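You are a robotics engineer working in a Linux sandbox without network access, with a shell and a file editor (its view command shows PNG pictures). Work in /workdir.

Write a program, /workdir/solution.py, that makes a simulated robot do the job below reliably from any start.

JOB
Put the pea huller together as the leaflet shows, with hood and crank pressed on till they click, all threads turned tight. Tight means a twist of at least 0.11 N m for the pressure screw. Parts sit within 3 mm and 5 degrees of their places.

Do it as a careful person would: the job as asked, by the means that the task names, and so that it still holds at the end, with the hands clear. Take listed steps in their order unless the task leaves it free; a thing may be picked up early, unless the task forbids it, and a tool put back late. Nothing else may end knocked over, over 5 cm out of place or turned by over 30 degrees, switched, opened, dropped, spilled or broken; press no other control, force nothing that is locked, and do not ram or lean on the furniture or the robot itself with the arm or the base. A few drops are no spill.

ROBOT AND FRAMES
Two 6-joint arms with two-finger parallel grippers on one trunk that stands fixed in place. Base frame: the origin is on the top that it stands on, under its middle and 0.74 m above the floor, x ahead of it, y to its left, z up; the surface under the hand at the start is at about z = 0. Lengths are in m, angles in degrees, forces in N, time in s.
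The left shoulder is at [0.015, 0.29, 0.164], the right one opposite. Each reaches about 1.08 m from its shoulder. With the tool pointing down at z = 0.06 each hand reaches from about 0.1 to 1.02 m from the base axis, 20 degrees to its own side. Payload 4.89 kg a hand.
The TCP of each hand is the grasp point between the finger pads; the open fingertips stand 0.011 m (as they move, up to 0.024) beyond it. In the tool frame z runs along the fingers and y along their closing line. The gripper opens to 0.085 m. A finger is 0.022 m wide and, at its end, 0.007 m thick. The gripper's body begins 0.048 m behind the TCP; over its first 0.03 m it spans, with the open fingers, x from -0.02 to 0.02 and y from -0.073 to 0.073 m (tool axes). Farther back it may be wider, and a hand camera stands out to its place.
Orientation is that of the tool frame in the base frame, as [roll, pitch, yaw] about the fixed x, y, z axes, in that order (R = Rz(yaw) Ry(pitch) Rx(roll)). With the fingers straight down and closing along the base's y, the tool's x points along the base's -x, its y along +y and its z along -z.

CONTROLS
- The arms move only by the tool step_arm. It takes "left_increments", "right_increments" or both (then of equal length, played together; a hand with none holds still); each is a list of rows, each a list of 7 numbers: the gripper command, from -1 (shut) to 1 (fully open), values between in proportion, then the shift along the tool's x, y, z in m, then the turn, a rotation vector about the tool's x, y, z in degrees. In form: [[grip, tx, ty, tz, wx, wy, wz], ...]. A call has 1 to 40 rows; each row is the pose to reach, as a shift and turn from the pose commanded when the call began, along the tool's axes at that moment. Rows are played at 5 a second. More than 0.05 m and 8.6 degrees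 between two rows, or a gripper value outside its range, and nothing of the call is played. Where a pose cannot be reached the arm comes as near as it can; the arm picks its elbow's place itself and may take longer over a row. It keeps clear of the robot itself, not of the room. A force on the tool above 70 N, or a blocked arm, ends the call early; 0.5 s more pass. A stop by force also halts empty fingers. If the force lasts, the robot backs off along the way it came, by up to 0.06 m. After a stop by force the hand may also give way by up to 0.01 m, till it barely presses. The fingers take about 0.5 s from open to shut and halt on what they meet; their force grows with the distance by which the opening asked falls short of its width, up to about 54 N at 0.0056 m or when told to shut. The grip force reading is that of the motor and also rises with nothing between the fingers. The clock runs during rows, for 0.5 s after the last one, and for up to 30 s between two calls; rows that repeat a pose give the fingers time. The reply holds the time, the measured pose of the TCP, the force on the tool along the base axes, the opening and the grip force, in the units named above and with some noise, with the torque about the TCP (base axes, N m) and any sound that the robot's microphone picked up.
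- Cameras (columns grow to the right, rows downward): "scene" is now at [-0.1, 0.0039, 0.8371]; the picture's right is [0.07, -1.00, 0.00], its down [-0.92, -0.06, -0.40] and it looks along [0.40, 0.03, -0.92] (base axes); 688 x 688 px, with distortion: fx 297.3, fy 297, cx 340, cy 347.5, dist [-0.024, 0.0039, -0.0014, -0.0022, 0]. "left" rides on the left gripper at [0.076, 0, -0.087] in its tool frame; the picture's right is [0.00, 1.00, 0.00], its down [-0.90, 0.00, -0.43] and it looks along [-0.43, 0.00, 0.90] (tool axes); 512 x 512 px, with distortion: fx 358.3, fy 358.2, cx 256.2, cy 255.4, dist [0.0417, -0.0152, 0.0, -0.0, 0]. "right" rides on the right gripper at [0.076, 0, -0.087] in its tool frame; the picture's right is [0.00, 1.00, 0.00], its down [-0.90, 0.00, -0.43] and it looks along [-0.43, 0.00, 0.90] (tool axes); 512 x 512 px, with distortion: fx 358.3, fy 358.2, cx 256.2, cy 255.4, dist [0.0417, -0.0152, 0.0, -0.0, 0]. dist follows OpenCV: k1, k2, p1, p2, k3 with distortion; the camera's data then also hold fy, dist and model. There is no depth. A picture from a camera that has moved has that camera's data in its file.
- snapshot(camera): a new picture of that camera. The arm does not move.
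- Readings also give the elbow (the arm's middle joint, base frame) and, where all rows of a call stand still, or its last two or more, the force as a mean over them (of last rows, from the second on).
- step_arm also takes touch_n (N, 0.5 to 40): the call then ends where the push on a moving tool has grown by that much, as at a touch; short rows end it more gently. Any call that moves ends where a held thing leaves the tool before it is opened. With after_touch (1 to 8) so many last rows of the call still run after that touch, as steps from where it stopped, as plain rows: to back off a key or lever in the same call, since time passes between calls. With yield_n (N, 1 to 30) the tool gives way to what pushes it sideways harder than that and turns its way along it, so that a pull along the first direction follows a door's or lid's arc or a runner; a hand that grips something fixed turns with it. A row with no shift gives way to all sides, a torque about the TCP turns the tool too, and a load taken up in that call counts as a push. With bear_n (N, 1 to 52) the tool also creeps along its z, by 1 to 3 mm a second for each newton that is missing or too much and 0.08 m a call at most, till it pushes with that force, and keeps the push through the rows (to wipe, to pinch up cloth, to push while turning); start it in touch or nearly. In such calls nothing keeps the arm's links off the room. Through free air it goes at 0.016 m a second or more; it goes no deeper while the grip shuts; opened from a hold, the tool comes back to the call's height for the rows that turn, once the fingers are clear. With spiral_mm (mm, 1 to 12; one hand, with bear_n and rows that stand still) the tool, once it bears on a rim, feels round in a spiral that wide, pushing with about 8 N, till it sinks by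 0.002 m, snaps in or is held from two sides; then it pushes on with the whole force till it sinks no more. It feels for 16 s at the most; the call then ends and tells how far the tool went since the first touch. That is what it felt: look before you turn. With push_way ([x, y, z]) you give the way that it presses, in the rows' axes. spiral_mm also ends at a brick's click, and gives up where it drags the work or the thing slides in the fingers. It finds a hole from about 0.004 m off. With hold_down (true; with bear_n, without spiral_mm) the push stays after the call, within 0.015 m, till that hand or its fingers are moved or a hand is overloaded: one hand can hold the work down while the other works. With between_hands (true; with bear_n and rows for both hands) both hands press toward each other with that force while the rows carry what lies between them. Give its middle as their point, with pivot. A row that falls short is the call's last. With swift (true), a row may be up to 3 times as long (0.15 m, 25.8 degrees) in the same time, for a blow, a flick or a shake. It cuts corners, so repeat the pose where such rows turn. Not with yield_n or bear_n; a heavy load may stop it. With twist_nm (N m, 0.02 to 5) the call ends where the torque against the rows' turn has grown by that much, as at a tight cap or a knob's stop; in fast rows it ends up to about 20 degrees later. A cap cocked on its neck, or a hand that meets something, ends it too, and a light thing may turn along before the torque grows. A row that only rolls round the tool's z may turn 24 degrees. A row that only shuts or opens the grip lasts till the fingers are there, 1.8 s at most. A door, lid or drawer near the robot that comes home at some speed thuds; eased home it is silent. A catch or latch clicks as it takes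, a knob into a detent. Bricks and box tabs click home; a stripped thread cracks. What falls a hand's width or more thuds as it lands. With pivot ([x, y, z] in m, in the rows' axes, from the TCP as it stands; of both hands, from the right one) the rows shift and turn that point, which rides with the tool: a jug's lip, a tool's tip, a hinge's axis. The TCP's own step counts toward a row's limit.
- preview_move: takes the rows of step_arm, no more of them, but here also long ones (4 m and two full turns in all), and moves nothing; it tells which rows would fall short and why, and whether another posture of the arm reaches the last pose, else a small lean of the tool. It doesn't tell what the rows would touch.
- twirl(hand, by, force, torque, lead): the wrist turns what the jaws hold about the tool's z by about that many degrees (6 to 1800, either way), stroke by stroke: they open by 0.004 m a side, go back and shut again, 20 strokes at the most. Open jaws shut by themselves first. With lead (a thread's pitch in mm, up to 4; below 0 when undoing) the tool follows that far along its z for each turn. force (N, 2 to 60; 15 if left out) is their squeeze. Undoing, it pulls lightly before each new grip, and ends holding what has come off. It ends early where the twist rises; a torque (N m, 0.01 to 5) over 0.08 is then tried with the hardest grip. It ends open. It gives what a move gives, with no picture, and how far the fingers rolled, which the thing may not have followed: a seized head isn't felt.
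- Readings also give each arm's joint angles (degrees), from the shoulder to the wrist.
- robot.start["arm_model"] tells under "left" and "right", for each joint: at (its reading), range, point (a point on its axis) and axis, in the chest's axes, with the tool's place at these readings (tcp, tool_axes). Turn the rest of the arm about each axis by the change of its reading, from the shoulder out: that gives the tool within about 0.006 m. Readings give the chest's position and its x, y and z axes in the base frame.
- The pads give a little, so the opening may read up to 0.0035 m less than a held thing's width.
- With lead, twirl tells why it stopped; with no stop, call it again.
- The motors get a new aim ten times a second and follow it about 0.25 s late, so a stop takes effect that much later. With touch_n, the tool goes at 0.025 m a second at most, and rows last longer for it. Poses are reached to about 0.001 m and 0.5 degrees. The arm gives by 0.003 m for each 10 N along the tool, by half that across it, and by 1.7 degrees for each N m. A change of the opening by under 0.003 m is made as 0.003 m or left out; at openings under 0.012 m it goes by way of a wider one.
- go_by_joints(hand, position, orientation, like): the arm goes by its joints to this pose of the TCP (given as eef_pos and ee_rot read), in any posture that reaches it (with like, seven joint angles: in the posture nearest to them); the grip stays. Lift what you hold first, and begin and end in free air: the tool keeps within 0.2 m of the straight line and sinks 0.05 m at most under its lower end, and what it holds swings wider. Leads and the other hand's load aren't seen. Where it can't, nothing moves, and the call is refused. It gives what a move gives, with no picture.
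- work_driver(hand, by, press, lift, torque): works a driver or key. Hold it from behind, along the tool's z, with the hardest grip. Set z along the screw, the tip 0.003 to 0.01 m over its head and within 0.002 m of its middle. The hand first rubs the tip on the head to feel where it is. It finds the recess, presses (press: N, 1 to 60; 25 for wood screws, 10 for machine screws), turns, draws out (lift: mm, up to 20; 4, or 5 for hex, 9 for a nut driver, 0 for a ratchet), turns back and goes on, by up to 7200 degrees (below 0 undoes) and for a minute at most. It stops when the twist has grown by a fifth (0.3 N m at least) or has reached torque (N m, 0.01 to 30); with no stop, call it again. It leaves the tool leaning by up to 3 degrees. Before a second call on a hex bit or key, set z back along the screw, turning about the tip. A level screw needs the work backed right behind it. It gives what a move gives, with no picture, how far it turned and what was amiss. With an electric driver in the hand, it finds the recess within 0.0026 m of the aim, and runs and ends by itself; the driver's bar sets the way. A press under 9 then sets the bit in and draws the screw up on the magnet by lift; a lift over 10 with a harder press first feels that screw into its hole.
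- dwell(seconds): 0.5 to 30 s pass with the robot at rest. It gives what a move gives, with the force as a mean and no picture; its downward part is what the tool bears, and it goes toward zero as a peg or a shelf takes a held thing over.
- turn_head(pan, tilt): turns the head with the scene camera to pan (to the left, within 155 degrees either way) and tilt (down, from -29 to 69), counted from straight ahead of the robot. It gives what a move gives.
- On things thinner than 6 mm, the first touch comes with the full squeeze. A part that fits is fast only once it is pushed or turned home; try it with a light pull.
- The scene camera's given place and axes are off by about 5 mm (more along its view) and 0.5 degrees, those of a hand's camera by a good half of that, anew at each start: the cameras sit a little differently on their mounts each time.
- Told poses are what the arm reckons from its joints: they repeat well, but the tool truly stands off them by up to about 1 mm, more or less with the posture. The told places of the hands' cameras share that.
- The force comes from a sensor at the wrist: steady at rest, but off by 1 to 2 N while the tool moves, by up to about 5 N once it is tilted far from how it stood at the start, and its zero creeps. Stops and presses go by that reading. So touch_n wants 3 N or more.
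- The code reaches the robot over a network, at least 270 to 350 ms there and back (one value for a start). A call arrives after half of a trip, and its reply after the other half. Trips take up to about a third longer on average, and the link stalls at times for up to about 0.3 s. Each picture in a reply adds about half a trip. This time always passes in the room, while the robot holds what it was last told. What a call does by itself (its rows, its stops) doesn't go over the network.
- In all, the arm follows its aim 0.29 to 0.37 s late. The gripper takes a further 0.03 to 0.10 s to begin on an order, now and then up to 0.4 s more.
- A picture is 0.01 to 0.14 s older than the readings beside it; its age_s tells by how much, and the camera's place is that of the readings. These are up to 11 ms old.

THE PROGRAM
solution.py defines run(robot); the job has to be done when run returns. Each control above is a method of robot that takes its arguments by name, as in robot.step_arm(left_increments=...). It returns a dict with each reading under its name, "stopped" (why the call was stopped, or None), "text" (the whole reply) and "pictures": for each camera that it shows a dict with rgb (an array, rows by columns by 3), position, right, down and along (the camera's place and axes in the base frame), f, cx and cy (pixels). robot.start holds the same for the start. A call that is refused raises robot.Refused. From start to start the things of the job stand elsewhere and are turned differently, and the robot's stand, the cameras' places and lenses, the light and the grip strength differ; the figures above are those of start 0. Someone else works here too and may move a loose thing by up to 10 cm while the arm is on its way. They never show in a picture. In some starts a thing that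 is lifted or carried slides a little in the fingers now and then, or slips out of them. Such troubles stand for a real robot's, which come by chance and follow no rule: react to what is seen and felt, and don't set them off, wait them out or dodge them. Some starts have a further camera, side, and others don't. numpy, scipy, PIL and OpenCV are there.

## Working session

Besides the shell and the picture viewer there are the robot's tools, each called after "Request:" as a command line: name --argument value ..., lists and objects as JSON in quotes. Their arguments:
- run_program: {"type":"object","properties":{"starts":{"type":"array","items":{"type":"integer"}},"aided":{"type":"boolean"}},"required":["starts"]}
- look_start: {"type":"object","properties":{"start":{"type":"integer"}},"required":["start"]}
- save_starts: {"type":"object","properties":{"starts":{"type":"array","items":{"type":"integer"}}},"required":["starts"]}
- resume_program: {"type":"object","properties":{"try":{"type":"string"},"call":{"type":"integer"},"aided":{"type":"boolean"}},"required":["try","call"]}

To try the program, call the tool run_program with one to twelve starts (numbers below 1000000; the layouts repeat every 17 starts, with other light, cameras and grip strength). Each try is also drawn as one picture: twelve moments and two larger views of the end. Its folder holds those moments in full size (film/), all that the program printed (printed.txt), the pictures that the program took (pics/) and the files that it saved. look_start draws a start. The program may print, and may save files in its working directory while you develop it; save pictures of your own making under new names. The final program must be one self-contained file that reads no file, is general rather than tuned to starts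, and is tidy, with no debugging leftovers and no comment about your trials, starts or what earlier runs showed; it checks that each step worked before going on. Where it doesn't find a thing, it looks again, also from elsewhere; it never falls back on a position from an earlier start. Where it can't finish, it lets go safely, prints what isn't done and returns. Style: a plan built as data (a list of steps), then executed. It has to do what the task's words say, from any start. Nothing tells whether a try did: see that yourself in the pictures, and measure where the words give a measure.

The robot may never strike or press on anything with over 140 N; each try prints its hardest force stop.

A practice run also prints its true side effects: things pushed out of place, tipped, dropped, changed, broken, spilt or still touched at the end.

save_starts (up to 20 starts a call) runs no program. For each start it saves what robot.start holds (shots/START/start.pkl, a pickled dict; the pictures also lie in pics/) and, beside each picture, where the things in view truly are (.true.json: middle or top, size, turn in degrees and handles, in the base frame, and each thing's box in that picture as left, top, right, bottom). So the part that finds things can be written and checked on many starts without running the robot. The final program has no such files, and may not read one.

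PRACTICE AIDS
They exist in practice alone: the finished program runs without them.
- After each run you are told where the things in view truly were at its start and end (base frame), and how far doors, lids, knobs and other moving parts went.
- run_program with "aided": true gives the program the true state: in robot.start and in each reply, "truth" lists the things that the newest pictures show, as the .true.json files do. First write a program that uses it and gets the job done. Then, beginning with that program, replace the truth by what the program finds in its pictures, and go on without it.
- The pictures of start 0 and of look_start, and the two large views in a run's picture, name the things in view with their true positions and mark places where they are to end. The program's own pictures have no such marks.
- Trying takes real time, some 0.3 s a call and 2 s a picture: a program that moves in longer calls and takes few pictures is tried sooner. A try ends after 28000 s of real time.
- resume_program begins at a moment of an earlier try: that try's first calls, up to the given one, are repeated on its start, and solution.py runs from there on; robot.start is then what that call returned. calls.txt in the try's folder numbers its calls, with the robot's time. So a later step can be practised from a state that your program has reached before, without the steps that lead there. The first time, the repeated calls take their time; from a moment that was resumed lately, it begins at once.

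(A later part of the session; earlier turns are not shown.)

```bash
cd /workdir; cat src/s6*.py src/s7*.py
```

```text
# ---------------------------------------------------------------- how the parts lie and how they are held

Grip = namedtuple("Grip", "T width cost")
Kind = namedtuple("Kind", "grips stances twins")
X, Y, Z = pose(yaw=90), pose(), pose(roll=90)
MAKESHIFT = 3  # Grips that cost this much are too rough to fit a part with; they only bring it to the table.


def pinch(point, axis, width, depth, cost=0.0):
    """Grips from all sides that close along an axis of a part, the fingertips `depth` beyond a point of it."""
    return [Grip(pose(*point) @ axis @ pose(pitch=angle) @ pose(yaw=yaw) @ pose(x, 0, z - fingertip(width)), width, cost + extra)
            for angle in range(0, 360, 15) for yaw in (0, 180) for x, z, extra in ((0, depth, 0), (7, 3.5, 4), (-7, 3.5, 4))]


def lying(kind, pitch=0, roll=0, z=0):
    T = pose(pitch=pitch, roll=roll)
    return pose(z=z - SHAPES[kind].heights(T)[0]) @ T


def kind_of(kind, grips, stances, twins=(pose(),)):
    """Stances are pitch, roll and height, each with the number of regrips that it is away from upright."""
    return Kind(grips, [(lying(kind, *stance), regrips) for stance, regrips in stances.items()], np.array(twins))


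HALF_TURN = pose(), pose(yaw=180)
ROLLS = [pose(pitch=angle) for angle in range(0, 360, 15)]
ROLLER_GRIPS = (pinch((0, 0, 0), X, 30, 7.5) + pinch((0, 25, 0), X, 30, 7.5, 2) + pinch((0, -25, 0), X, 30, 7.5, 2)
                + pinch((0, 62, 0), X, 11.6, 6, MAKESHIFT + 3))
PAN_WALLS = [grip for x, y, yaw in ((49, 0, -90), (0, 45, 0), (0, -45, 180))
             for grip in pinch((x, y, 28), pose(yaw=yaw, roll=-3), 1.4, 7, MAKESHIFT)]
ROLLER_STANCES = {(0, 0, 8): np.inf, (0, 0): 0}
KINDS = {kind: kind_of(kind, *traits) for kind, traits in {
    "pan": (pinch((-71, 0, 28), Y, 17.2, 12) + pinch((-71, 0, 28), Z, 8.9, 8, 1) + PAN_WALLS,
            {(0, 0): 0, (90, 0): 1, (0, 90): 2, (0, -90): 2, (0, 180): 2}),
    "white roller": (ROLLER_GRIPS + pinch((0, -63, 0), X, 11.6, 6, MAKESHIFT), ROLLER_STANCES, ROLLS),
    "black roller": (ROLLER_GRIPS, ROLLER_STANCES, [roll @ turn for roll in ROLLS for turn in HALF_TURN]),
    "block": (pinch((0, 0, 22), Y, 20.8, 7) + pinch((0, 0, 14), Y, 20.8, 6, 1) + pinch((0, 0, 20), X, 22, 7, 1)
              + pinch((0, 0, 14.7), Z, 29.5, 5, 2), {(0, 0): 0, (0, 90): 1, (90, 0): 1, (0, 180): 2}, HALF_TURN),
    "chute": (pinch((-24, 0, 30), Y, 12, 6.5) + pinch((-24, 0, 30), X, 64, 6, 2) + pinch((0, 57, 8), Y, 7.6, 6, 3)
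              + pinch((0, -57, 8), Y, 7.6, 6, 3), {(0, 0): 0, (-90, 0): 1, (0, 180): 2}),
    "hood": (pinch((0, 0, 17), X, 56, 9) + pinch((0, 0, 11), X, 56, 7, 1) + pinch((0, 30, 13), X, 56, 7, 2)
             + pinch((20, 0, 13), Z, 26.1, 9, 2), {(0, 0): 0, (0, 90): 1, (90, 0): 2, (0, 180): 2}, HALF_TURN),
    "screw": (pinch((0, 0, 23), X, 25.4, 7.5) + pinch((0, 0, 3.5), X, 7.4, 4, MAKESHIFT),
              {(0, 0): 0, (0, 62): 1, (0, 90): 1, (0, 180): 2}, [pose(yaw=angle) for angle in range(0, 360, 20)]),
    "crank": (pinch((55, -50, 0), X, 20, 6) + pinch((55, -50, 0), Z, 20, 6) + pinch((30, -20, 0), Y, 7.6, 5, 3),
              {(0, 0): 0, (0, 180): 0}),
}.items()}
STOCK = ("leaflet", "hood", "pan", "black roller", "white roller", "roller rest", "chute", "crank", "screw holder",
         "block", "block", "screw", "screw")


def stances_of(kind):
    return [T for T, _ in KINDS[kind].stances] if kind in KINDS else [pose()]


@lru_cache(maxsize=None)
def straddles(kind, index, spread):
    """Whether the fingers, opened by `spread`, can come round a part and close on it without touching it elsewhere."""
    grip, part = KINDS[kind].grips[index], [(SHAPES[kind], np.eye(4))]
    return clearance(PALM, grip.T, part) > 3 and all(
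        clearance(fingers_shape(round(grip.width + gap)), grip.T @ pose(z=z), part) > least
        for gap, z, least in ((3, 0, 0.3), (spread, 0, 1), (spread, -20, 1)))


class Thing:
    """Something on the table. One that does not lie in a stance is `aloft`, and keeps the views that showed it."""

    def __init__(self, kind, sighting, views=()):
        self.kind, self.shape, self.T, self.aloft = kind, SHAPES[kind], sighting.T, sighting.aloft
        self.views, self.step = list(views), None

    @property
    def centre(self):
        return apply(self.T, self.shape.centre)

    def fit(self, step, frame):
        self.step, self.T = step, frame @ step.settled


# ---------------------------------------------------------------- knowing where things are

class Missing(Exception):
    """A thing that no view shows."""


# Places of the hand (x, y to its own side, z), with the bearing and the lean of its camera.
TOURS = ([(400, 520, 330, 0, -20), (400, 170, 330, 0, -20), (170, 170, 330, 0, -20)],
         [(330, 0, 300, 0, 0), (150, 200, 300, -90, -10), (330, 330, 300, 90, 0), (150, 700, 330, 0, -25),
          (-50, 200, 330, 0, -20)])
# Bearing, lean and distance.
FRAME_VIEWS = (-150, 0, 300), (-90, 20, 360), (-45, 10, 280), (0, -10, 490), (0, 0, 320), (45, 10, 280), (90, 20, 360), (150, 0, 300)


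def facing(point, look, lean, distance):
    """The tool pose from which the camera has a point in view at a distance, clear of the fingers."""
    return tool(*point, look, lean) @ pose(*-CAMERA[:3, 3]) @ CAMERA @ pose(0, 0.1 * distance, -distance) @ inv(CAMERA)


class Scene:
    def __init__(self, robot):
        self.sounds, self.things = [], []
        self.arms = [Arm(robot, side, self.sounds) for side in ("right", "left")]
        self.arm, self.table = self.arms[0], np.array([[-1500, -1500], [1500, 1500]])

    def bodies(self, *but):
        return [(thing.shape, thing.T) for thing in self.things if thing not in but]

    def obstacles(self, *but):
        return self.bodies(*but) + [(ROBOT, np.eye(4)), (WALL, pose(self.table[1, 0]))]

    def free_height(self, hanging=25):
        """The height at which the TCP passes over the huller with something hanging below it."""
        tops = [thing.shape.heights(thing.T)[1] for thing in self.things if thing.kind != "leaflet"]
        return max([140, *tops]) + 30 + hanging

    def use(self, arm):
        for other in self.arms:
            if other is not arm:
                other.park()
        self.arm = arm

    def visit(self, T):
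        self.arm.asked_opening = self.arm.WIDEST
        self.arm.travel(T, self.free_height())
        return self.arm.look()

    def visit_all(self, poses):
        return [self.visit(T) for T in poses if self.arm.can_reach([T], self.free_height())]

    def tour(self, arm, places):
        self.use(arm)
        return self.visit_all([tool(x, arm.sign * y, z, arm.sign * look, lean) for x, y, z, look, lean in places])

    def tours(self, places):
        return [view for arm in sorted(self.arms, key=lambda arm: arm is not self.arm) for view in self.tour(arm, places)]

    def search(self, kind, views, *but):
        return Search(SHAPES[kind], views, self.bodies(*but), self.table)

    def note(self, kind, views):
        """Adds a thing that stands upright in the views."""
        found = self.search(kind, views).find(stances_of(kind)[:1])
        if found.convinces():
            self.things.append(Thing(kind, found))
        return found.convinces()

    def survey(self):
        """Both arms look over the table and measure the frame; then all that shows is noted."""
        views, spots = [], np.zeros((0, 2))
        for arm in self.arms:
            own = self.tour(arm, TOURS[0])
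            spots = np.vstack([spots, measure_table(arm, own)])
            self.table = np.percentile(spots, (0.05, 99.95), axis=0) + [[-5], [5]]
            views += own
            if not (self.things or self.note("frame", views) or self.note("frame", self.tour(arm, TOURS[1]))):
                raise Missing("the frame was not found")
            views += self.measure_frame()
        missing = [kind for kind in STOCK if not self.note(kind, views)]
        if missing:
            views += self.tours(TOURS[1])
            for kind in missing:
                self.note(kind, views)

    def measure_frame(self):
        """Views of the frame from all sides tell where it stands for this arm, and how its camera sits."""
        arm, frame = self.arm, self.things[0]
        poses = [frame.T @ facing((-30, 0, 70), *view) for view in FRAME_VIEWS]
        views = self.visit_all(sorted((T for T in poses if arm.effort(T) < np.inf), key=lambda T: arm.posture(T)[2]))
        arm.frame, agreed = calibrate(arm, frame.T, views)
        if len(views) < 2 or agreed < 0.5:
            raise Trouble("the frame could not be measured")
        frame.T = arm.frame
        return views

    def look_around(self, point, distance, count, *but):
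        """Slanted views of a point from different sides, as near and as unhindered as there is room for."""
        cloud, bodies, options, views = point + 14 * np.vstack([np.eye(3), -np.eye(3)[:2]]), self.obstacles(), [], []
        for arm, look, (lean, price), extra in product(self.arms, range(0, 360, 45), ((15, 0), (-10, 0.7)), (0, 60, 120)):
            T = facing(point, look, lean, distance + extra)
            if arm.effort(T) < np.inf and arm.room(T, arm.WIDEST, bodies) > 20:
                eye = apply(T, CAMERA[:3, 3])
                blind = hidden(eye, cloud, [*self.obstacles(*but), (UPPER_ARM, arm.links(T)[0])]).mean()
                options.append([price + extra / 100 + 0.3 * arm.effort(T) + 4 * blind, arm, T, unit(eye - point)])
        while options and len(views) < count:
            options.sort(key=lambda option: option[0] + 1.5 * (option[1] is not self.arm))
            _, arm, T, way = options.pop(0)
            self.use(arm)
            if arm.can_reach([T], self.free_height()):
                views.append(self.visit(T))
                for option in options:
                    option[0] += max(3 - 3.3 * norm(option[3] - way), 0)
        return views

    def sight(self, kind, views, seats, around=None):
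        """The best pose of a part in the views: in its seat, lying on the table or anywhere else."""
        search = self.search(kind, views)
        seated = [search.refine(self.arm.frame @ seat, True, 0) for seat in seats]
        return search.find(stances_of(kind), True, around, known=seated)

    def seek(self, kind, seats, point=None):
        """Looks for a part round a point and then all over the table, and examines the likeliest spot closely."""
        rounds = [lambda: self.look_around(point, 340, 2)] if point is not None else []
        rounds += [lambda places=places: self.tours(places) for places in TOURS]
        for look in rounds:
            views, spot = look(), None
            for close in False, True, True:
                views = self.look_around(spot, 170 + SHAPES[kind].radius, 3) if close else views
                found = self.sight(kind, views, seats, spot) if views else None
                if found is None or found.colour < 0.2:
                    break
                if close and found.convinces():
                    self.things.append(Thing(kind, found, views))
                    return self.things[-1]
                spot = apply(found.T, SHAPES[kind].centre)
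        raise Missing(f"the {kind} was not found")

    def confirm(self, part, view, leeway, rivals=False):
        """Measures a part anew; it has to lie as it was thought to, and no rival pose may suit the view better."""
        search = self.search(part.kind, [view], part)
        T = self.search(part.kind, [view, *part.views[:2]], part).refine(part.T, True).T if part.aloft else part.T
        found = search.refine(T, doubt=-4 / part.shape.radius)
        if not found.convinces(0.42) or part.shape.mismatch(found.T, part.T) > leeway:
            raise Trouble("it does not lie where it was seen")
        if rivals:
            rival = search.find(stances_of(part.kind), False, part.centre, 30, [found])
            if part.shape.mismatch(rival.T, found.T) > 3:
                raise Trouble("it may lie another way round")
        part.T = T if part.aloft else found.T

    def sits(self, part, views):
        """Whether the views show a fitted part in its place."""
        seat = self.arm.frame @ part.step.settled
        T, edges = fit(part.shape, seat, views, (2,) * 6, others=self.bodies(part))
        return agreement(edges) > 0.5 and part.shape.mismatch(T, seat) < 4
```

```bash
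cd /workdir; cat src/s8*.py
```

```text
# ---------------------------------------------------------------- handling the parts

Place = namedtuple("Place", "T way force short cost regrips", defaults=(5, 8, 0, 0))
Choice = namedtuple("Choice", "arm start index grip spread aside place")
Hold = namedtuple("Hold", "T sag support")

# How much wider than a part the fingers open, the least room round the hand, and the price of making do with that.
SQUEEZES = (18, 6, 0), (18, 1.5, 0.7), (9, 1, 1.8)
RELEASE, SHOVE = 11, 55
NUDGES = (0, 0), (1.2, 0), (-1.2, 0), (0, 1.2), (0, -1.2), (0, 0)
PUSHES = 16, 24, 32, 40, 46, 52, 52
TORQUE, PITCH = 0.2, 2.0
ASIDES = [(0, 0)] + [pose(yaw=angle)[:2, 0] * distance for distance in (10, 20, 40, 60, 85) for angle in range(0, 360, 45)]
RISE = 25, 45, 70, 100, 130


def way_out(aside, heights):
    """Shifts that take a part aside just above its ground, and then up."""
    low = [pose(*share * aside, 7) for share in (0.6, 1)] if any(aside) else []
    return low + [pose(*aside, z) for z in heights]


class Job(Scene):
    def __init__(self, robot):
        super().__init__(robot)
        self.failures = Counter()

    def shifted(self, T, offset):
        """T, shifted along the frame's axes."""
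        return pose(*self.arm.frame[:3, :3] @ offset) @ T

    # -------- where a part can go

    def seats(self, part, step, arm):
        """The places of a part in the huller; only the nearest one if the part is almost there."""
        seats = [arm.frame @ seat @ twin for seat in step.seats for twin in KINDS[part.kind].twins]
        if self.at_seat(part, step):
            seats = [min(seats, key=lambda T: apart(T, part.T)[1])]
        way = step.way[-1:] if self.at_seat(part, step) else step.way
        return [Place(T, [self.shifted(T, offset) for offset in way], step.force, step.short) for T in seats]

    def at_seat(self, part, step):
        seats = [self.arm.frame @ seat @ twin for seat in step.seats for twin in KINDS[part.kind].twins]
        return any(gap < 28 and turn < 25 for gap, turn in (apart(T, part.T) for T in seats))

    def spots(self, part, arm):
        """Free places on the table, the cheaper the nearer to upright they bring a part."""
        grid = np.mgrid[120:421:20, -420:421:20, 10:11].reshape(3, -1).T
        bodies = [*self.obstacles(part), (BERTH, np.eye(4))]
        free = np.min([shape.distance(apply(inv(T), grid)) for shape, T in bodies], 0) - part.shape.radius
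        price = (60 - free).clip(0) / 20 + norm(grid - part.centre, axis=1) / 300 + np.abs(grid[:, 1]) / 300
        price[(free < 5) | (np.abs(norm(grid[:, :2] - arm.shoulder, axis=1) - 480) > 180)] = np.inf
        places = []
        for _ in range(3):
            k = np.argmin(price)
            for stance, regrips in KINDS[part.kind].stances:
                centred = pose(*-apply(stance, part.shape.centre)[:2]) @ stance
                for T in [pose(*grid[k, :2], 0, yaw) @ centred for yaw in range(0, 360, 30)]:
                    places.append(Place(T, [pose(z=25) @ T], cost=price[k] + 15 * regrips, regrips=regrips))
            price[norm(grid - grid[k], axis=1) < 90] = np.inf
        return places

    def options(self, part, T, places, dearest=np.inf):
        """For a part at T: the arms, grips and places that leave room for the hand, the easiest first."""
        kind, bodies = KINDS[part.kind], self.obstacles(part)
        starts, grips, options = T @ kind.twins, np.array([grip.T for grip in kind.grips]), []
        for arm in [arm for arm in self.arms if places[arm]]:
            picks = arm.effort(starts[:, None] @ grips) + 0.5 * (arm is not self.arm)
            puts = arm.effort(np.array([place.T for place in places[arm]])[:, None] @ grips)
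            puts += [[place.cost] for place in places[arm]]
            for g in [g for g, grip in enumerate(kind.grips) if grip.cost < dearest]:
                for s, p in product(np.argsort(picks[:, g])[:9], np.argsort(puts[:, g])[:40]):
                    cost = picks[s, g] + puts[p, g] + kind.grips[g].cost + 0.6 * self.failures[part.kind, arm, g]
                    options += [(cost + extra, arm, g, s, p, *rest) for *rest, extra in SQUEEZES if cost < np.inf]

        @lru_cache(maxsize=None)
        def pick_room(arm, g, s, spread):
            T, width = starts[s] @ grips[g], kind.grips[g].width
            stages = (0, width), (0, width + spread), (-45, width + spread + 10), (-110, arm.WIDEST)
            return least(arm.room(T @ pose(z=z), min(opening, arm.WIDEST), bodies) for z, opening in stages)

        @lru_cache(maxsize=None)
        def find_aside(arm, g, s):
            def free(T):
                return (clearance(part.shape, T, [*bodies, (BERTH, np.eye(4))]) > 0.5
                        and arm.room(T @ grips[g], kind.grips[g].width, bodies) > 0.5)

            return next((aside for aside in ASIDES if all(free(shift @ starts[s]) for shift in way_out(aside, RISE))), None)

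        @lru_cache(maxsize=None)
        def put_room(arm, g, p):
            T, width = places[arm][p].T @ grips[g], kind.grips[g].width
            stages = (0, width), (0, width + RELEASE), (-45, width + RELEASE)
            return least(arm.room(T @ pose(z=z), opening, bodies) for z, opening in stages)

        for _, arm, g, s, p, spread, margin in sorted(options, key=lambda option: option[0]):
            if (pick_room(arm, g, s, spread) > margin and straddles(part.kind, g, spread) and put_room(arm, g, p) > 0.5
                    and find_aside(arm, g, s) is not None):
                yield Choice(arm, starts[s], g, kind.grips[g], spread, find_aside(arm, g, s), places[arm][p])

    def choose(self, part, places, dearest=np.inf):
        """The easiest option that the arm can reach and that is no dead end, or None."""
        known = {}

        def once(key, test):
            return known[key] if key in known else known.setdefault(key, test())

        def leads_on(place):
            better = {arm: [other for other in places[arm] if other.regrips < place.regrips] for arm in self.arms}
            return place.regrips == 0 or any(self.options(part, place.T, better))

        def reaches(arm, poses, hanging):
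            self.use(arm)
            return arm.can_reach(poses, self.free_height(hanging))

        for choice in self.options(part, part.T, places, dearest):
            arm, place, grip = choice.arm, choice.place, choice.grip.T
            down, into = [choice.start @ grip @ pose(z=z) for z in (-110, 0)], [T @ grip for T in (*place.way, place.T)]
            if (once(place.T.tobytes(), lambda: leads_on(place))
                    and once((arm, down[-1].tobytes()), lambda: reaches(arm, down, 25))
                    and once((arm, into[-1].tobytes()), lambda: reaches(arm, into, 50))):
                return choice
            if len(known) > 80:
                break
        return None

    # -------- moving a part

    def pick(self, part, grip, spread):
        """Looks at the part twice on the way down and grips it."""
        arm = self.arm
        self.confirm(part, self.visit(part.T @ grip.T @ pose(z=-110)), 10, rivals=not part.views)
        arm.asked_opening = grip.width + spread + 10
        arm.go(part.T @ grip.T @ pose(z=-45))
        self.confirm(part, arm.look(), 3)
        arm.asked_opening, T = grip.width + spread, part.T @ grip.T
        arm.go(T @ pose(z=-38), within=0.8)
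        if arm.feel(T, 8, pace=5) > 2:
            raise Trouble("the fingers met something on their way down")
        arm.grasp(grip.width)
        held = twist(step_between(arm.T, T) * (1, 0, 1, 0, 1, 0)) @ inv(grip.T)
        return Hold(held, *self.sag(part, held))

    def sag(self, part, held):
        """How much farther out between the pads the part shows than it is taken to be, and how well it shows there."""
        view = self.arm.look()
        T, edges = fit(part.shape, view.hand @ held, [view], (0, 0, 6, 0, 0, 0), view.hand, reaches=(10, 6, 4, 3, 2, 2))
        return (inv(view.hand) @ T - held)[2, 3], support(edges)

    def in_hand(self, part, hold):
        """The part's pose in the hand, corrected if it has slid since it was gripped."""
        sag, shown = self.sag(part, hold.T)
        if shown < hold.support / 2:
            raise Trouble("it has turned in the fingers")
        return pose(z=sag - hold.sag) @ hold.T if sag - hold.sag > 1.2 else hold.T

    def carry(self, part, held, way):
        """Carries the part over everything and goes along the way."""
        arm = self.arm
        hanging = max(T[2, 3] - part.shape.heights(T @ held)[0] for T in (arm.T, way[0] @ inv(held)))
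        arm.travel(way[0] @ inv(held), self.free_height(max(hanging, 30)))
        for T in way[1:]:
            arm.go(T @ inv(held), pace=20)

    def lower(self, part, hold, place):
        """Moves the part into its place by touch, trying a little to each side if it sticks."""
        arm, held, gate = self.arm, hold.T, place.way[-1]
        inward = unit(place.T[:3, 3] - gate[:3, 3])
        for a, b in NUDGES:
            nudge = pose(a, b, 0) if abs(inward[2]) > 0.5 else pose(a, 0, b)
            if apart(arm.T @ held, gate)[0] < 8:
                held = self.in_hand(part, hold)
                arm.go(nudge @ gate @ inv(held), pace=10, within=0.6)
            if arm.feel(pose(*3 * inward) @ nudge @ place.T @ inv(held), place.force) - 3 < place.short:
                part.T = arm.T @ held
                return
            arm.go(nudge @ gate @ inv(held), pace=10, within=4)
        raise Trouble("it did not go into its place")

    def transfer(self, part, hold, choice):
        """Takes a gripped part out and over to its place; one that will not go in is put back."""
        arm, way, rest = self.arm, choice.place.way, pose(*choice.aside) @ part.T
        for shift in way_out(choice.aside, (25,)):
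            if arm.feel(shift @ part.T @ inv(hold.T), 15, pace=8) > 5:
                raise Trouble("it is caught on something")
        try:
            self.carry(part, hold.T, way)
            self.lower(part, hold, choice.place)
        except Trouble:
            if arm.holding:
                for T in way[-2::-1] if apart(arm.T @ hold.T, way[-1])[0] < 15 else ():
                    arm.go(T @ inv(hold.T), pace=20)
                back = Place(rest, [pose(z=40) @ rest], short=np.inf)
                self.carry(part, hold.T, back.way)
                self.lower(part, hold._replace(support=0), back)
            raise

    def move(self, part, choice, near=False):
        """Brings a part to a place and keeps hold of it; one that is `near` it is not lifted first."""
        self.use(choice.arm)
        self.failures[part.kind, choice.arm, choice.index] += 1
        part.T = choice.start
        hold = self.pick(part, choice.grip, choice.spread)
        self.things.remove(part)
        if near:
            self.lower(part, hold, choice.place)
        else:
            self.transfer(part, hold, choice)
        self.failures[part.kind, choice.arm, choice.index] -= 1
        self.things.append(part)
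        part.aloft, part.views = False, []

    def bring(self, part, step):
        """Brings a part into the huller, by way of the table where no one grip does that."""
        for _ in range(5):
            near, seats = self.at_seat(part, step), {arm: self.seats(part, step, arm) for arm in self.arms}
            choice = (near or not part.aloft) and self.choose(part, seats, MAKESHIFT)
            if choice:
                self.move(part, choice, near)
                return choice.grip
            choice = self.choose(part, {arm: self.spots(part, arm) for arm in self.arms})
            if not choice:
                self.shove(part)
                break
            self.move(part, choice)
            part.T = choice.place.T
            self.arm.let_go(choice.grip.width + RELEASE)
        raise Trouble("no grip reached it")

    def shove(self, part):
        """Pushes a part along its ground with the shut fingers, the way that gains the most room."""
        bodies, corners = self.obstacles(part), apply(part.T, part.shape.corners)

        def room(way, distance):
            return clearance(part.shape, pose(*distance * way) @ part.T, bodies, 60)

        ways = [pose(yaw=angle)[:3, 0] for angle in range(0, 360, 30)]
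        for way in sorted(ways, key=lambda way: -room(way, SHOVE)):
            if room(way, SHOVE) > 10 and room(way, 10) > min(room(way, 0), 0) - 1:
                behind = part.centre - way * (np.max((part.centre - corners) @ way) + 18)
                poses = [tool(*behind[:2], corners[:, 2].min() + 3 + lean / 5, look, lean) @ pose(z=-fingertip(0))
                         for look in range(0, 360, 45) for lean in (0, 20, 40)]
                with suppress(Trouble):
                    T = self.approach(part, inv(self.arm.frame) @ np.array(poses), 0, SHOVE * way @ self.arm.frame[:3, :3])
                    if self.arm.feel(T, 5, pace=5) < 3:
                        self.arm.feel(pose(*SHOVE * way) @ T, 6)
                    return

    # -------- the ways to finish a step

    def approach(self, part, poses, opening, onward=(0, 0, 0)):
        """Stops short of the easiest of some tool poses, given in the frame, that leaves room to shift onward."""
        bodies = self.obstacles(part)
        options = [(arm.effort(T) + apart(arm.T, T)[1] / 100 + 2 * (arm is not self.arm), arm, T)
                   for arm in self.arms for T in arm.frame @ np.array(poses)]
        for effort, arm, T in sorted(options, key=lambda option: option[0]):
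            ends = [T, self.shifted(T, onward)]
            if effort < np.inf and least(arm.room(end, opening, bodies) for end in ends) > 1:
                self.use(arm)
                if arm.can_reach([T @ pose(z=-35), *ends], self.free_height()):
                    if apart(arm.T, T)[0] > 60 or apart(arm.T, T)[1] > 30:
                        arm.travel(T @ pose(z=-35), self.free_height())
                    arm.grip(opening)
                    arm.go(T @ pose(z=-30), within=0.8)
                    return T
        raise Trouble("no hand gets at it")

    def press(self, way):
        """Pushes harder and harder till the part is heard to click home."""
        way = self.arm.frame[:3, :3] @ way
        for force in PUSHES:
            if self.sounds[-1:] in (["snap"], ["click"]):
                break
            self.arm.bear(way, force)
        self.arm.bear(way, 2)
        if self.sounds[-1:] not in (["snap"], ["click"]):
            raise Trouble("it did not click")

    def set_down(self, part, step, grip):
        self.arm.let_go(grip.width + RELEASE)

    def snap_hood(self, part, step, grip):
        """Presses on the middle of the hood with the fingertips."""
        self.arm.let_go(grip.width + RELEASE)
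        top = part.shape.heights(step.settled)[1] + fingertip(0)
        T = self.approach(part, [tool(0, 0, top, look) for look in range(0, 360, 90)], 0)
        self.arm.feel(pose(z=-4) @ T, 5, pace=4)
        self.press((0, 0, -1))
        self.arm.go(pose(z=40) @ T, pace=10, within=4)

    def tighten(self, part, step, grip):
        """Turns a screw in by its knob, gripped straight from above, till it is tight."""
        knob = tool(*step.settled[:2, 3], part.T[2, 3] + 15.5 + fingertip(25.4))
        if tilt(self.arm.T) > 2 or apart(self.arm.T, self.arm.frame @ knob)[0] > 2.5:
            self.arm.let_go(grip.width + RELEASE)
            T = self.approach(part, [knob @ pose(yaw=yaw) for yaw in range(0, 360, 45)], 44)
            self.arm.feel(T, 8, pace=5)
            self.arm.grasp(25.4)
        tight = any(self.arm.twirl(TORQUE, PITCH) for _ in range(5))
        self.arm.let_go(44)
        if not tight:
            raise Trouble("it did not turn tight")

    def snap_crank(self, part, step, grip):
        """Pushes the crank home, then leads its handle round with a fingertip till it hangs down."""
        self.press((0, 1, 0))
        self.arm.let_go(grip.width + RELEASE)
        spoke = (inv(self.arm.frame) @ part.T)[:3, 0]
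        start = np.degrees(np.arctan2(spoke[0], -spoke[2]))
        side = np.copysign(1, start)
        angles = np.linspace(start + 5 * side, 2 * side, int(abs(start) / 5) + 2)
        tips = [apply(step.settled @ pose(pitch=-angle), (55, -50, 10 * side)) + (7.2 * side, 0, 0) for angle in angles]
        poses = [tool(*tips[0], 90, lean) @ pose(z=-fingertip(0)) for lean in (15, 25, 35)]
        T = self.approach(part, poses, 0, tips[-1] - tips[0])
        self.arm.feel(T, 8, pace=5)
        self.arm.play([self.shifted(T, tip - tips[0]) for tip in tips + tips[-1:]], touch_n=20)
        self.arm.go(self.shifted(self.arm.aim, (5 * side, 0, 0)) @ pose(z=-45), pace=15, within=4)

    # -------- one step of the plan

    def in_place(self, part):
        """Looks at a fitted part from two sides and, in doubt, from more."""
        distance = 170 + part.shape.radius
        return any(self.sits(part, self.look_around(part.centre, distance, count, part)) for count in (2, 3))

    def back_off(self):
        """Lets go, draws the hand back till there is room above it, and lifts it as far as it goes."""
        arm = self.arm

        def can_rise(T):
            return least(arm.room(pose(z=z) @ T, arm.opening, self.obstacles()) for z in RISE) > 0

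        with suppress(Trouble):
            arm.grip(min(arm.opening + RELEASE, arm.WIDEST))
        with suppress(Trouble):
            stops = [arm.aim @ pose(z=-distance) for distance in (30, 60, 110)]
            arm.play(line(arm.aim, next(filter(can_rise, stops), stops[0]), pace=10))
        with suppress(Trouble):
            arm.play(line(arm.aim, at_height(arm.aim, max(arm.aim[2, 3], self.free_height()))))

    def perform(self, step, point=None):
        """Fits one part. After any trouble the part is sought afresh, starting where it was last known to be."""
        self.sounds.clear()
        finished = point is not None
        part = next((thing for thing in self.things if thing.kind == step.kind and not thing.step and not finished), None)
        for _ in range(12):
            try:
                part = part or self.seek(step.kind, step.seats, point)
                if finished and part.shape.mismatch(part.T, self.arm.frame @ step.settled) < 3:
                    return part.fit(step, self.arm.frame)
                finished = False
                step.finish(self, part, step, self.bring(part, step))
                finished = True
                part.fit(step, self.arm.frame)
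                if self.in_place(part):
                    return None
                raise Trouble("it does not sit in its place")
            except Trouble as trouble:
                print(f"The {step.kind}: {trouble}. Looking again.")
                if part:
                    point = part.centre if part in self.things else at_height(self.arm.T, 20)[:3, 3]
                self.things, part = [thing for thing in self.things if thing is not part], None
                self.back_off()
        raise Trouble(f"the {step.kind} could not be fitted")

    def review(self):
        """Looks the finished huller over, and fits again what has come out of its place."""
        views = self.look_around(apply(self.arm.frame, (-50, -20, 70)), 330, 2)
        for part in [thing for thing in self.things if thing.step and thing.step.shows]:
            if not (self.sits(part, views) or self.in_place(part)):
                self.things.remove(part)
                self.perform(part.step, part.centre)

    def stand_down(self):
        self.back_off()
        for arm in sorted(self.arms, key=lambda arm: arm is not self.arm):
            try:
                arm.park()
            except Trouble as trouble:
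                print(f"While clearing the hands: {trouble}.")


# ---------------------------------------------------------------- the plan

class Step:
    """A part, its seat in the frame, and the way there as offsets from the seat.

    It goes in with `force` and may stop `short` of the seat before `finish` takes over; then it lies as `settled`.
    `turns` are further angles about the rollers' axis at which it goes on; `shows` tells if it stays in sight.
    """

    def __init__(self, kind, seat, way, finish=Job.set_down, force=8, short=2.5, settled=None, turns=(), shows=True):
        self.kind, self.way, self.finish, self.force, self.short, self.shows = kind, way, finish, force, short, shows
        self.seats = [seat @ pose(pitch=turn) for turn in (0, *turns)]
        self.settled = seat if settled is None else settled


PLAN = [
    Step("pan", pose(-67.7, 0, 8), [(-30, 0, 140), (-30, 0, 16), (0, 0, 14)], force=5),
    Step("white roller", pose(0, 0, 80), [(0, 0, 68)], shows=False),
    Step("black roller", pose(0, 0, 110), [(0, 0, 38)], shows=False),
    Step("block", pose(0, -57, 116), [(0, 0, 26)], shows=False),
    Step("block", pose(0, 57, 116), [(0, 0, 26)], shows=False),
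    Step("chute", pose(-34, 0, 67.5), [(0, 0, 34)], settled=pose(-34, 0, 67.7, pitch=-3.2)),
    Step("hood", pose(0, 0, 128), [(0, 0, 26)], Job.snap_hood, short=3.5),
    Step("screw", pose(0, -57, 147), [(0, 0, 20)], Job.tighten, force=4, short=8),
    Step("screw", pose(0, 57, 147), [(0, 0, 20)], Job.tighten, force=4, short=8),
    Step("crank", pose(0, -71, 80), [(0, -26, 0)], Job.snap_crank, force=6, short=4,
         settled=pose(0, -71, 80, pitch=90), turns=range(15, 181, 15)),
]


def run(robot):
    job = Job(robot)
    try:
        job.survey()
        for step in PLAN:
            job.perform(step)
        job.review()
    except (Trouble, Missing) as trouble:
        done = [thing.step for thing in job.things]
        print(f"Stopped: {trouble}. Not done: {', '.join(step.kind for step in PLAN if step not in done) or 'the last check'}.")
    job.stand_down()
```

```bash
cd /workdir; sed -n 110,165p runs/027_start7/log.txt | cut -c1-260; cat dev/hook.py; cat dev/drop.py; cat dev/lg.sh
```

```text
[85] 176s l n4 {'touch_n': 15} [408.4 116.3  65.4] [179.9  -0.1 109.8] F[ 0.3  0.6 -0.9] w18.1/46
[86] 177s l n3  [408.  116.2 174.1] [179.9  -0.1 109.8] F[ 0.2  0.8 -0.9] w18.1/46
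[87] 179s l n5  [407.5 116.2 173.9] [-168.6  -23.3  109.8] F[ 2.2  1.4 -0.5] w18.1/45
  DROP pan [408. 116. 174.]
[88] 181s l n3  [407.6 116.2 173.8] [-168.7  -23.2  109.9] F[2.3 1.3 0.8] w26.8/0 heard: thud
>> back_off real 459 cpu 89
[89] 183s l n3  [407.6 116.2 173.8] [-168.6  -23.2  109.9] F[2.4 1.3 0.6] w37.6/0
[90] 185s l n4  [417.2 107.1 201.5] [-168.7  -23.2  109.9] F[2.1 1.3 0.1] w37.6/0
[91] 186s l n1  [417.1 107.2 201.5] [-168.7  -23.2  109.9] F[2.  1.3 0.4] w37.6/0
>> seek_pan real 462 cpu 89
[92] preview every row is in reach
[93] 190s l n9  [337.4 185.1 236.1] [179.5  15.2 134.8] F[-1.6 -0.7  0.9] w85.1/0
  VIEW v026_seek_pan [366. 170.  18.] y16 t0
[95] preview every row is in reach
[96] 196s l n20  [403.9  27.8 236.7] [179.9  12.8 -96.5] F[1.6 1.  0.3] w85.1/0
[97] 198s l n2  [407.5  17.3 237.1] [179.9  15.2 -90. ] F[2.2 1.1 0.3] w85.1/0
  VIEW v027_seek_pan [366. 170.  18.] y16 t0
  fit pan [211.6  -1.1  25.   -5.1  13.1   8.5] moved [-10.8  -0.9  17.   -6.   12.7   9. ] mis 35.3 agree 0.42
  BEST pan [361.  188.    0.    0.   -0.  105.8] a0.81 e452 c0.67 s0.32 d0.00 | next [361.1 187.9   0.   -0.    0.  -74. ] a0.73 e391 c0.53 s0.25 d0.00
[99] preview every row is in reach
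[100] 208s l n16  [317.6 170.  161.6] [ 180.    15.1 -179.8] F[0.1 0.2 1.1] w85.1/0
  VIEW v028_seek_pan [366. 170.  18.] y16 t0
[102] preview every row is in reach
[103] 214s l n20  [396.7 201.9 194.8] [179.9  12.9  51.6] F[-1.9  0.4  0. ] w85.1/0
[104] 216s l n2  [400.  203.9 161.3] [180.   15.   44.8] F[-1.7  0.5  0.3] w85.1/0
  VIEW v029_seek_pan [366. 170.  18.] y16 t0
[106] preview every row is in reach
[107] 222s l n20  [380.5 157.9 194.8] [179.8   0.3 174.8] F[0.1 0.4 0.1] w85.1/0
[108] 226s l n15  [366.3 122.2 161.7] [-179.8   14.9  -89.9] F[2.  1.3 0.8] w85.1/0
  VIEW v030_seek_pan [366. 170.  18.] y16 t0
  fit pan [234.    9.   15.1   5.3  -5.   -3.6] moved [11.6  9.2  7.1  5.1 -5.2 -3.4] mis 15.0 agree 0.41
  BEST pan [361.2 187.9   0.    0.   -0.  105.7] a0.81 e886 c0.81 s0.59 d0.00 | next [361.4 187.9   0.   -0.    0.  -74.1] a0.72 e741 c0.66 s0.50 d0.00
  SHOVE pan [366. 170.  18.]
>> approach_pan real 507 cpu 102
[110] preview every row is in reach
[111] 238s l n19  [307.3 135.4  97.8] [-179.8   -0.2  179.6] F[-0.5  1.2  0.8] w85.1/0 stops so far: 1, the hardest at 152 N stopped in row 19 (left hand): the force on the tool passed its limit at 152 N (the readings are from after the stop)
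>> approach_pan real 515 cpu 102
[112] preview every row is in reach
[113] 242s l n8  [287.1 170.2  62.8] [ 179.7    0.  -179.8] F[0.1 0.2 0.7] w85.1/0 stops so far: 1, the hardest at 152 N
[114] 244s l n3  [287.1 170.2  62.4] [ 179.7    0.1 -179.8] F[-0.4  0.2  0.4] w0.0/37 stops so far: 1, the hardest at 152 N
[115] 245s l n2  [287.4 170.2  57.3] [ 179.7    0.1 -179.8] F[-0.2  0.6  0.4] w0.0/37 stops so far: 1, the hardest at 152 N
[116] 248s l n7 {'touch_n': 5} [287.2 170.1  27.3] [ 179.7    0.1 -179.8] F[-0.1  0.4  0.7] w0.0/37 stops so far: 1, the hardest at 152 N
[117] 252s l n19 {'touch_n': 6} [342.8 169.7  27. ] [-179.9    0.   179.9] F[-0.7  0.4  0.1] w0.0/38 stops so far: 1, the hardest at 152 N
The pan: no grip reached it. Looking again.
>> back_off real 527 cpu 102
[118] 254s l n3  [342.8 169.7  26.9] [-179.9    0.   179.9] F[-0.4  0.4  0.1] w10.8/0 stops so far: 1, the hardest at 152 N
[119] 256s l n4  [342.6 169.7  56.3] [-179.9    0.   179.9] F[-0.5  0.5  0.2] w10.8/0 stops so far: 1, the hardest at 152 N
[120] 258s l n4  [342.7 170.1 195. ] [-179.9    0.1  179.9] F[-0.1  0.5  0.2] w10.8/0 stops so far: 1, the hardest at 152 N
>> seek_pan real 531 cpu 102
[121] preview every row is in reach
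[122] 262s l n9  [297.2 100.2 234.4] [-179.9   14.9 -135.1] F[1.3 0.5 0.7] w84.7/0 stops so far: 1, the hardest at 152 N
  VIEW v031_seek_pan [403. 177.  18.] y16 t0
[124] preview every row is in reach
[125] 268s l n20  [365.4 260.9 234.4] [180.   13.   96.5] F[-2.3 -0.5  0.4] w84.7/0 stops so far: 1, the hardest at 152 N
[126] 270s l n2  [366.7 268.8 234. ] [-179.9   15.1   90.1] F[-2.6 -0.6  0.5] w84.7/0 stops so far: 1, the hardest at 152 N
  VIEW v032_seek_pan [403. 177.  18.] y16 t0


# ======== development hooks
import pickle, time, traceback, warnings
warnings.simplefilter('ignore', UserWarning)
np.set_printoptions(precision=1, suppress=True, linewidth=200)
LOG = {'n': 0, 'truth': [], 'all': {}, 'tag': 'survey', 'job': None, 't0': time.time()}
NAMES = {'pea pan': 'pan', 'white drive roller': 'white roller', 'black rubber roller': 'black roller', 'bearing block': 'block', 'feed chute': 'chute',
         'huller hood': 'hood', 'pressure screw': 'screw', 'huller crank': 'crank', 'huller leaflet': 'leaflet', 'roller rest': 'roller rest', 'screw holder': 'screw holder'}
import builtins
LOGFILE = []
def print(*a, show=False):
    if not LOGFILE: LOGFILE.append(open('log.txt', 'w', buffering=1))
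    builtins.print(*a, file=LOGFILE[0])
    if show or str(a[0]).startswith(('The ', 'Stopped', 'While')): builtins.print(*[str(x).split('; the commanded')[0].replace('. Looking again.', '')[:130] for x in a])
class Spy:
    def __init__(s, robot): s.r = robot; s.start = robot.start; s.Refused = robot.Refused; s.calls = 0
    def __getattr__(s, name):
        def call(**kw):
            s.calls += 1
            r = getattr(s.r, name)(**kw)
            if name == 'snapshot':
                LOG['truth'] = r.get('truth') or []; LOG['pic'] = r['pictures'][kw['camera']]
            elif name == 'preview_move':
                print(f'[{s.calls}] preview', r['text'][:230].replace('\n', ' '))
            else:
                h = kw.get('hand') or ('left' if 'left_increments' in kw else 'right')
                extra = [l.replace('the force on the tool changed by as much as was asked', 'TOUCH').split('; the commanded')[0][:150] for l in r['text'].split('\n') if not l.startswith(('left_', 'right_', 'clock', 'chest', 'head', 'left joints', 'right joints'))]
                opts = {k: v for k, v in kw.items() if 'increments' not in k and k not in ('hand', 'push_way')}
                print(f"[{s.calls}] {r['clock']:.0f}s {h[0]} n{len(kw.get(h + '_increments', ()))} {opts or ''} {np.array(r[h + '_eef_pos']) * 1000} {np.array(r[h + '_ee_rot'])} F{np.array(r[h + '_wrist_force'])} w{r[h + '_gripper_width'] * 1000:.1f}/{r[h + '_gripper_force']:.0f}", *extra)
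            return r
        return call
_look = Arm.look
def look(self):
    v = _look(self); job = LOG['job']; LOG['n'] += 1
    pic = {k: x for k, x in LOG['pic'].items() if k != 'rgb'}
    v.name = name = f"v{LOG['n']:03d}_{LOG['tag']}"
    pickle.dump({'pic': pic, 'png': cv2.imencode('.png', v.rgb)[1], 'truth': LOG['truth'], 'side': self.side, 'hand': self.T, 'opening': self.opening, 'mount': self.mount,
                 'things': [(t.kind, t.T, t.step is not None) for t in job.things], 'frame': self.frame, 'hue': self.table_hue, 'table': job.table}, open(name + '.pkl', 'wb'))
    v.truth = LOG['truth']
    print('  VIEW', name, *[f"{np.array(t['centre']) * 1000} y{t['yaw']:.0f} t{t['tilt']}" for t in v.truth if NAMES[t['name']].replace(' ', '') == name.split('_')[-1]])
    return v
Arm.look = look
def tagged(name):
    f = getattr(Job, name)
    def g(self, *a, **k):
        old = LOG['tag']; kind = next((x.kind for x in a if hasattr(x, 'kind')), a[0] if a and isinstance(a[0], str) else '')
        LOG['tag'] = name + ('_' + kind.replace(' ', '') if kind else ''); print('>>', LOG['tag'], f"real {time.time() - LOG['t0']:.0f} cpu {time.process_time():.0f}")
        try:
            r = f(self, *a, **k)
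            if name == 'choose' and r: print('  CHOICE', r.arm.side, 'w', r.grip.width, 'cost', r.grip.cost, 'spread', r.spread, 'tilts', np.array([tilt(r.start @ r.grip.T), tilt(r.place.T @ r.grip.T)]), 'aside', np.array(r.aside), 'to', ps(r.place.T))
            if name == 'in_hand' and r is not a[1].T: print('  SLID', kind, round((r - a[1].T)[2, 3], 1), show=True)
            if name == 'sag': print('  SAG', kind, round(r[0], 2), round(r[1]))
            if name == 'sits' and not r: print('  NOT SITTING', kind, show=True)
            return r
        finally: LOG['tag'] = old
    setattr(Job, name, g)
def ps(T): return np.r_[T[:3, 3], Rotation.from_matrix(T[:3, :3]).as_euler('xyz', degrees=True)]
for n in ('measure_frame', 'pick', 'in_hand', 'sag', 'in_place', 'snap_crank', 'choose', 'lower', 'seek', 'review', 'sits', 'back_off', 'approach'):
    if hasattr(Job, n): tagged(n)
_init = Job.__init__
def init(self, robot): LOG['job'] = self; _init(self, robot)
Job.__init__ = init
def nm(shape): return [n for n, s in SHAPES.items() if s is shape][0]
def sg(s): return f"{ps(s.T)} {'aloft ' if s.aloft else ''}a{s.agreement:.2f} e{s.support:.0f} c{s.colour:.2f} s{s.share:.2f} d{s.doubt:.2f}"
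_fit = fit
def fit(shape, T, views, *a, **k):
    U, ag = _fit(shape, T, views, *a, **k)
    if not LOG.get('quiet'): print('  fit', nm(shape), ps(U), 'moved', step_between(T, U), f'mis {shape.mismatch(U, T):.1f} agree {agreement(ag):.2f}')
    return U, ag
_find, _best = Search.find, Search.best
def find(self, *a, **k):
    LOG['quiet'] = True
    try: r = _find(self, *a, **k)
    finally: LOG['quiet'] = False
    rest = [s for s in self.all if self.shape.mismatch(s.T, r.T) > 3]
    print('  BEST', nm(self.shape), sg(r), '| next', sg(_best(self, rest + [r._replace(doubt=9)])) if rest else '')
    return r
def best(self, ss): self.all = ss; return _best(self, ss)
Search.find, Search.best = find, best
_run = run
def run(robot):
    try: _run(Spy(robot))
    except Exception: print('EXC', traceback.format_exc()); print('EXC', traceback.format_exc()[-300:], show=True)
    job = LOG['job']
    for a in job.arms: print('mount', a.side, step_between(CAMERA, a.mount), None if a.frame is None else ps(a.frame))
    print('real', round(time.time() - LOG['t0']), 'cpu', round(time.process_time()))


# ======== fault injection: the hand opens on the way
DROPPED, RNG = Counter(), []
DROP_KINDS, DROP_CHANCE, DROP_UPTO = None, 0.6, 0.6
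_carry = Job.carry
def carry(self, part, held, way):
    if not RNG: RNG.append(np.random.default_rng(int(time.time() * 1000) % 100000 + int(abs(self.things[1].T[0, 3]) * 1000)))
    rng, arm, key = RNG[0], self.arm, sum(t.step is not None for t in self.things)
    DROPPED[key] += 1
    if DROPPED[key] > 1 or rng.uniform() > DROP_CHANCE or (DROP_KINDS and part.kind not in DROP_KINDS): return _carry(self, part, held, way)
    hanging = max(T[2, 3] - part.shape.heights(T @ held)[0] for T in (arm.T, way[0] @ inv(held)))
    path = arm.route(way[0] @ inv(held), self.free_height(max(hanging, 30)))
    k = int(rng.integers(2, max(3, int(DROP_UPTO * len(path)))))
    arm.follow(path[:k])
    if arm.T[2, 3] > 150 and rng.uniform() < 0.5:
        arm.go(arm.aim @ pose(pitch=rng.uniform(-25, 25), roll=rng.uniform(-25, 25)), within=4); rest = [arm.aim] * 2
    else: rest = path[k:k + 2]
    print('  DROP', part.kind, arm.T[:3, 3].round(), show=True)
    arm.asked_opening, arm.holding = arm.opening + 8, 0
    arm.follow(rest + rest[-1:])
    raise Trouble('dropped')
Job.carry = carry
_print = print
def print(*a, show=False):
    if ': dropped' not in str(a[0]): _print(*a, show=show)

# ======== now and then pretend that no grip is found
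SHOVE_CHANCE = 0.25
_choose, SHOVED = Job.choose, Counter()
def choose(self, part, places, *a):
    key = sum(t.step is not None for t in self.things)
    if part.views and RNG and (SHOVED[key] == 1 or not SHOVED[key] and RNG[0].uniform() < SHOVE_CHANCE):
        SHOVED[key] = 1 if a else 2
        if not a: print('  SHOVE', part.kind, part.centre.round(), show=True)
        return None
    return _choose(self, part, places, *a)
Job.choose = choose
#!/bin/bash
# lg.sh run pattern before after
grep -v "^>> find\|^>> choose\|^>> in_hand" /workdir/runs/$1/log.txt | grep -B${3:-10} -A${4:-2} "$2" | cut -c1-${5:-170} | sed 's/stopped in row \([0-9]*\) (\(left\|right\) hand):/stop\1/'
```

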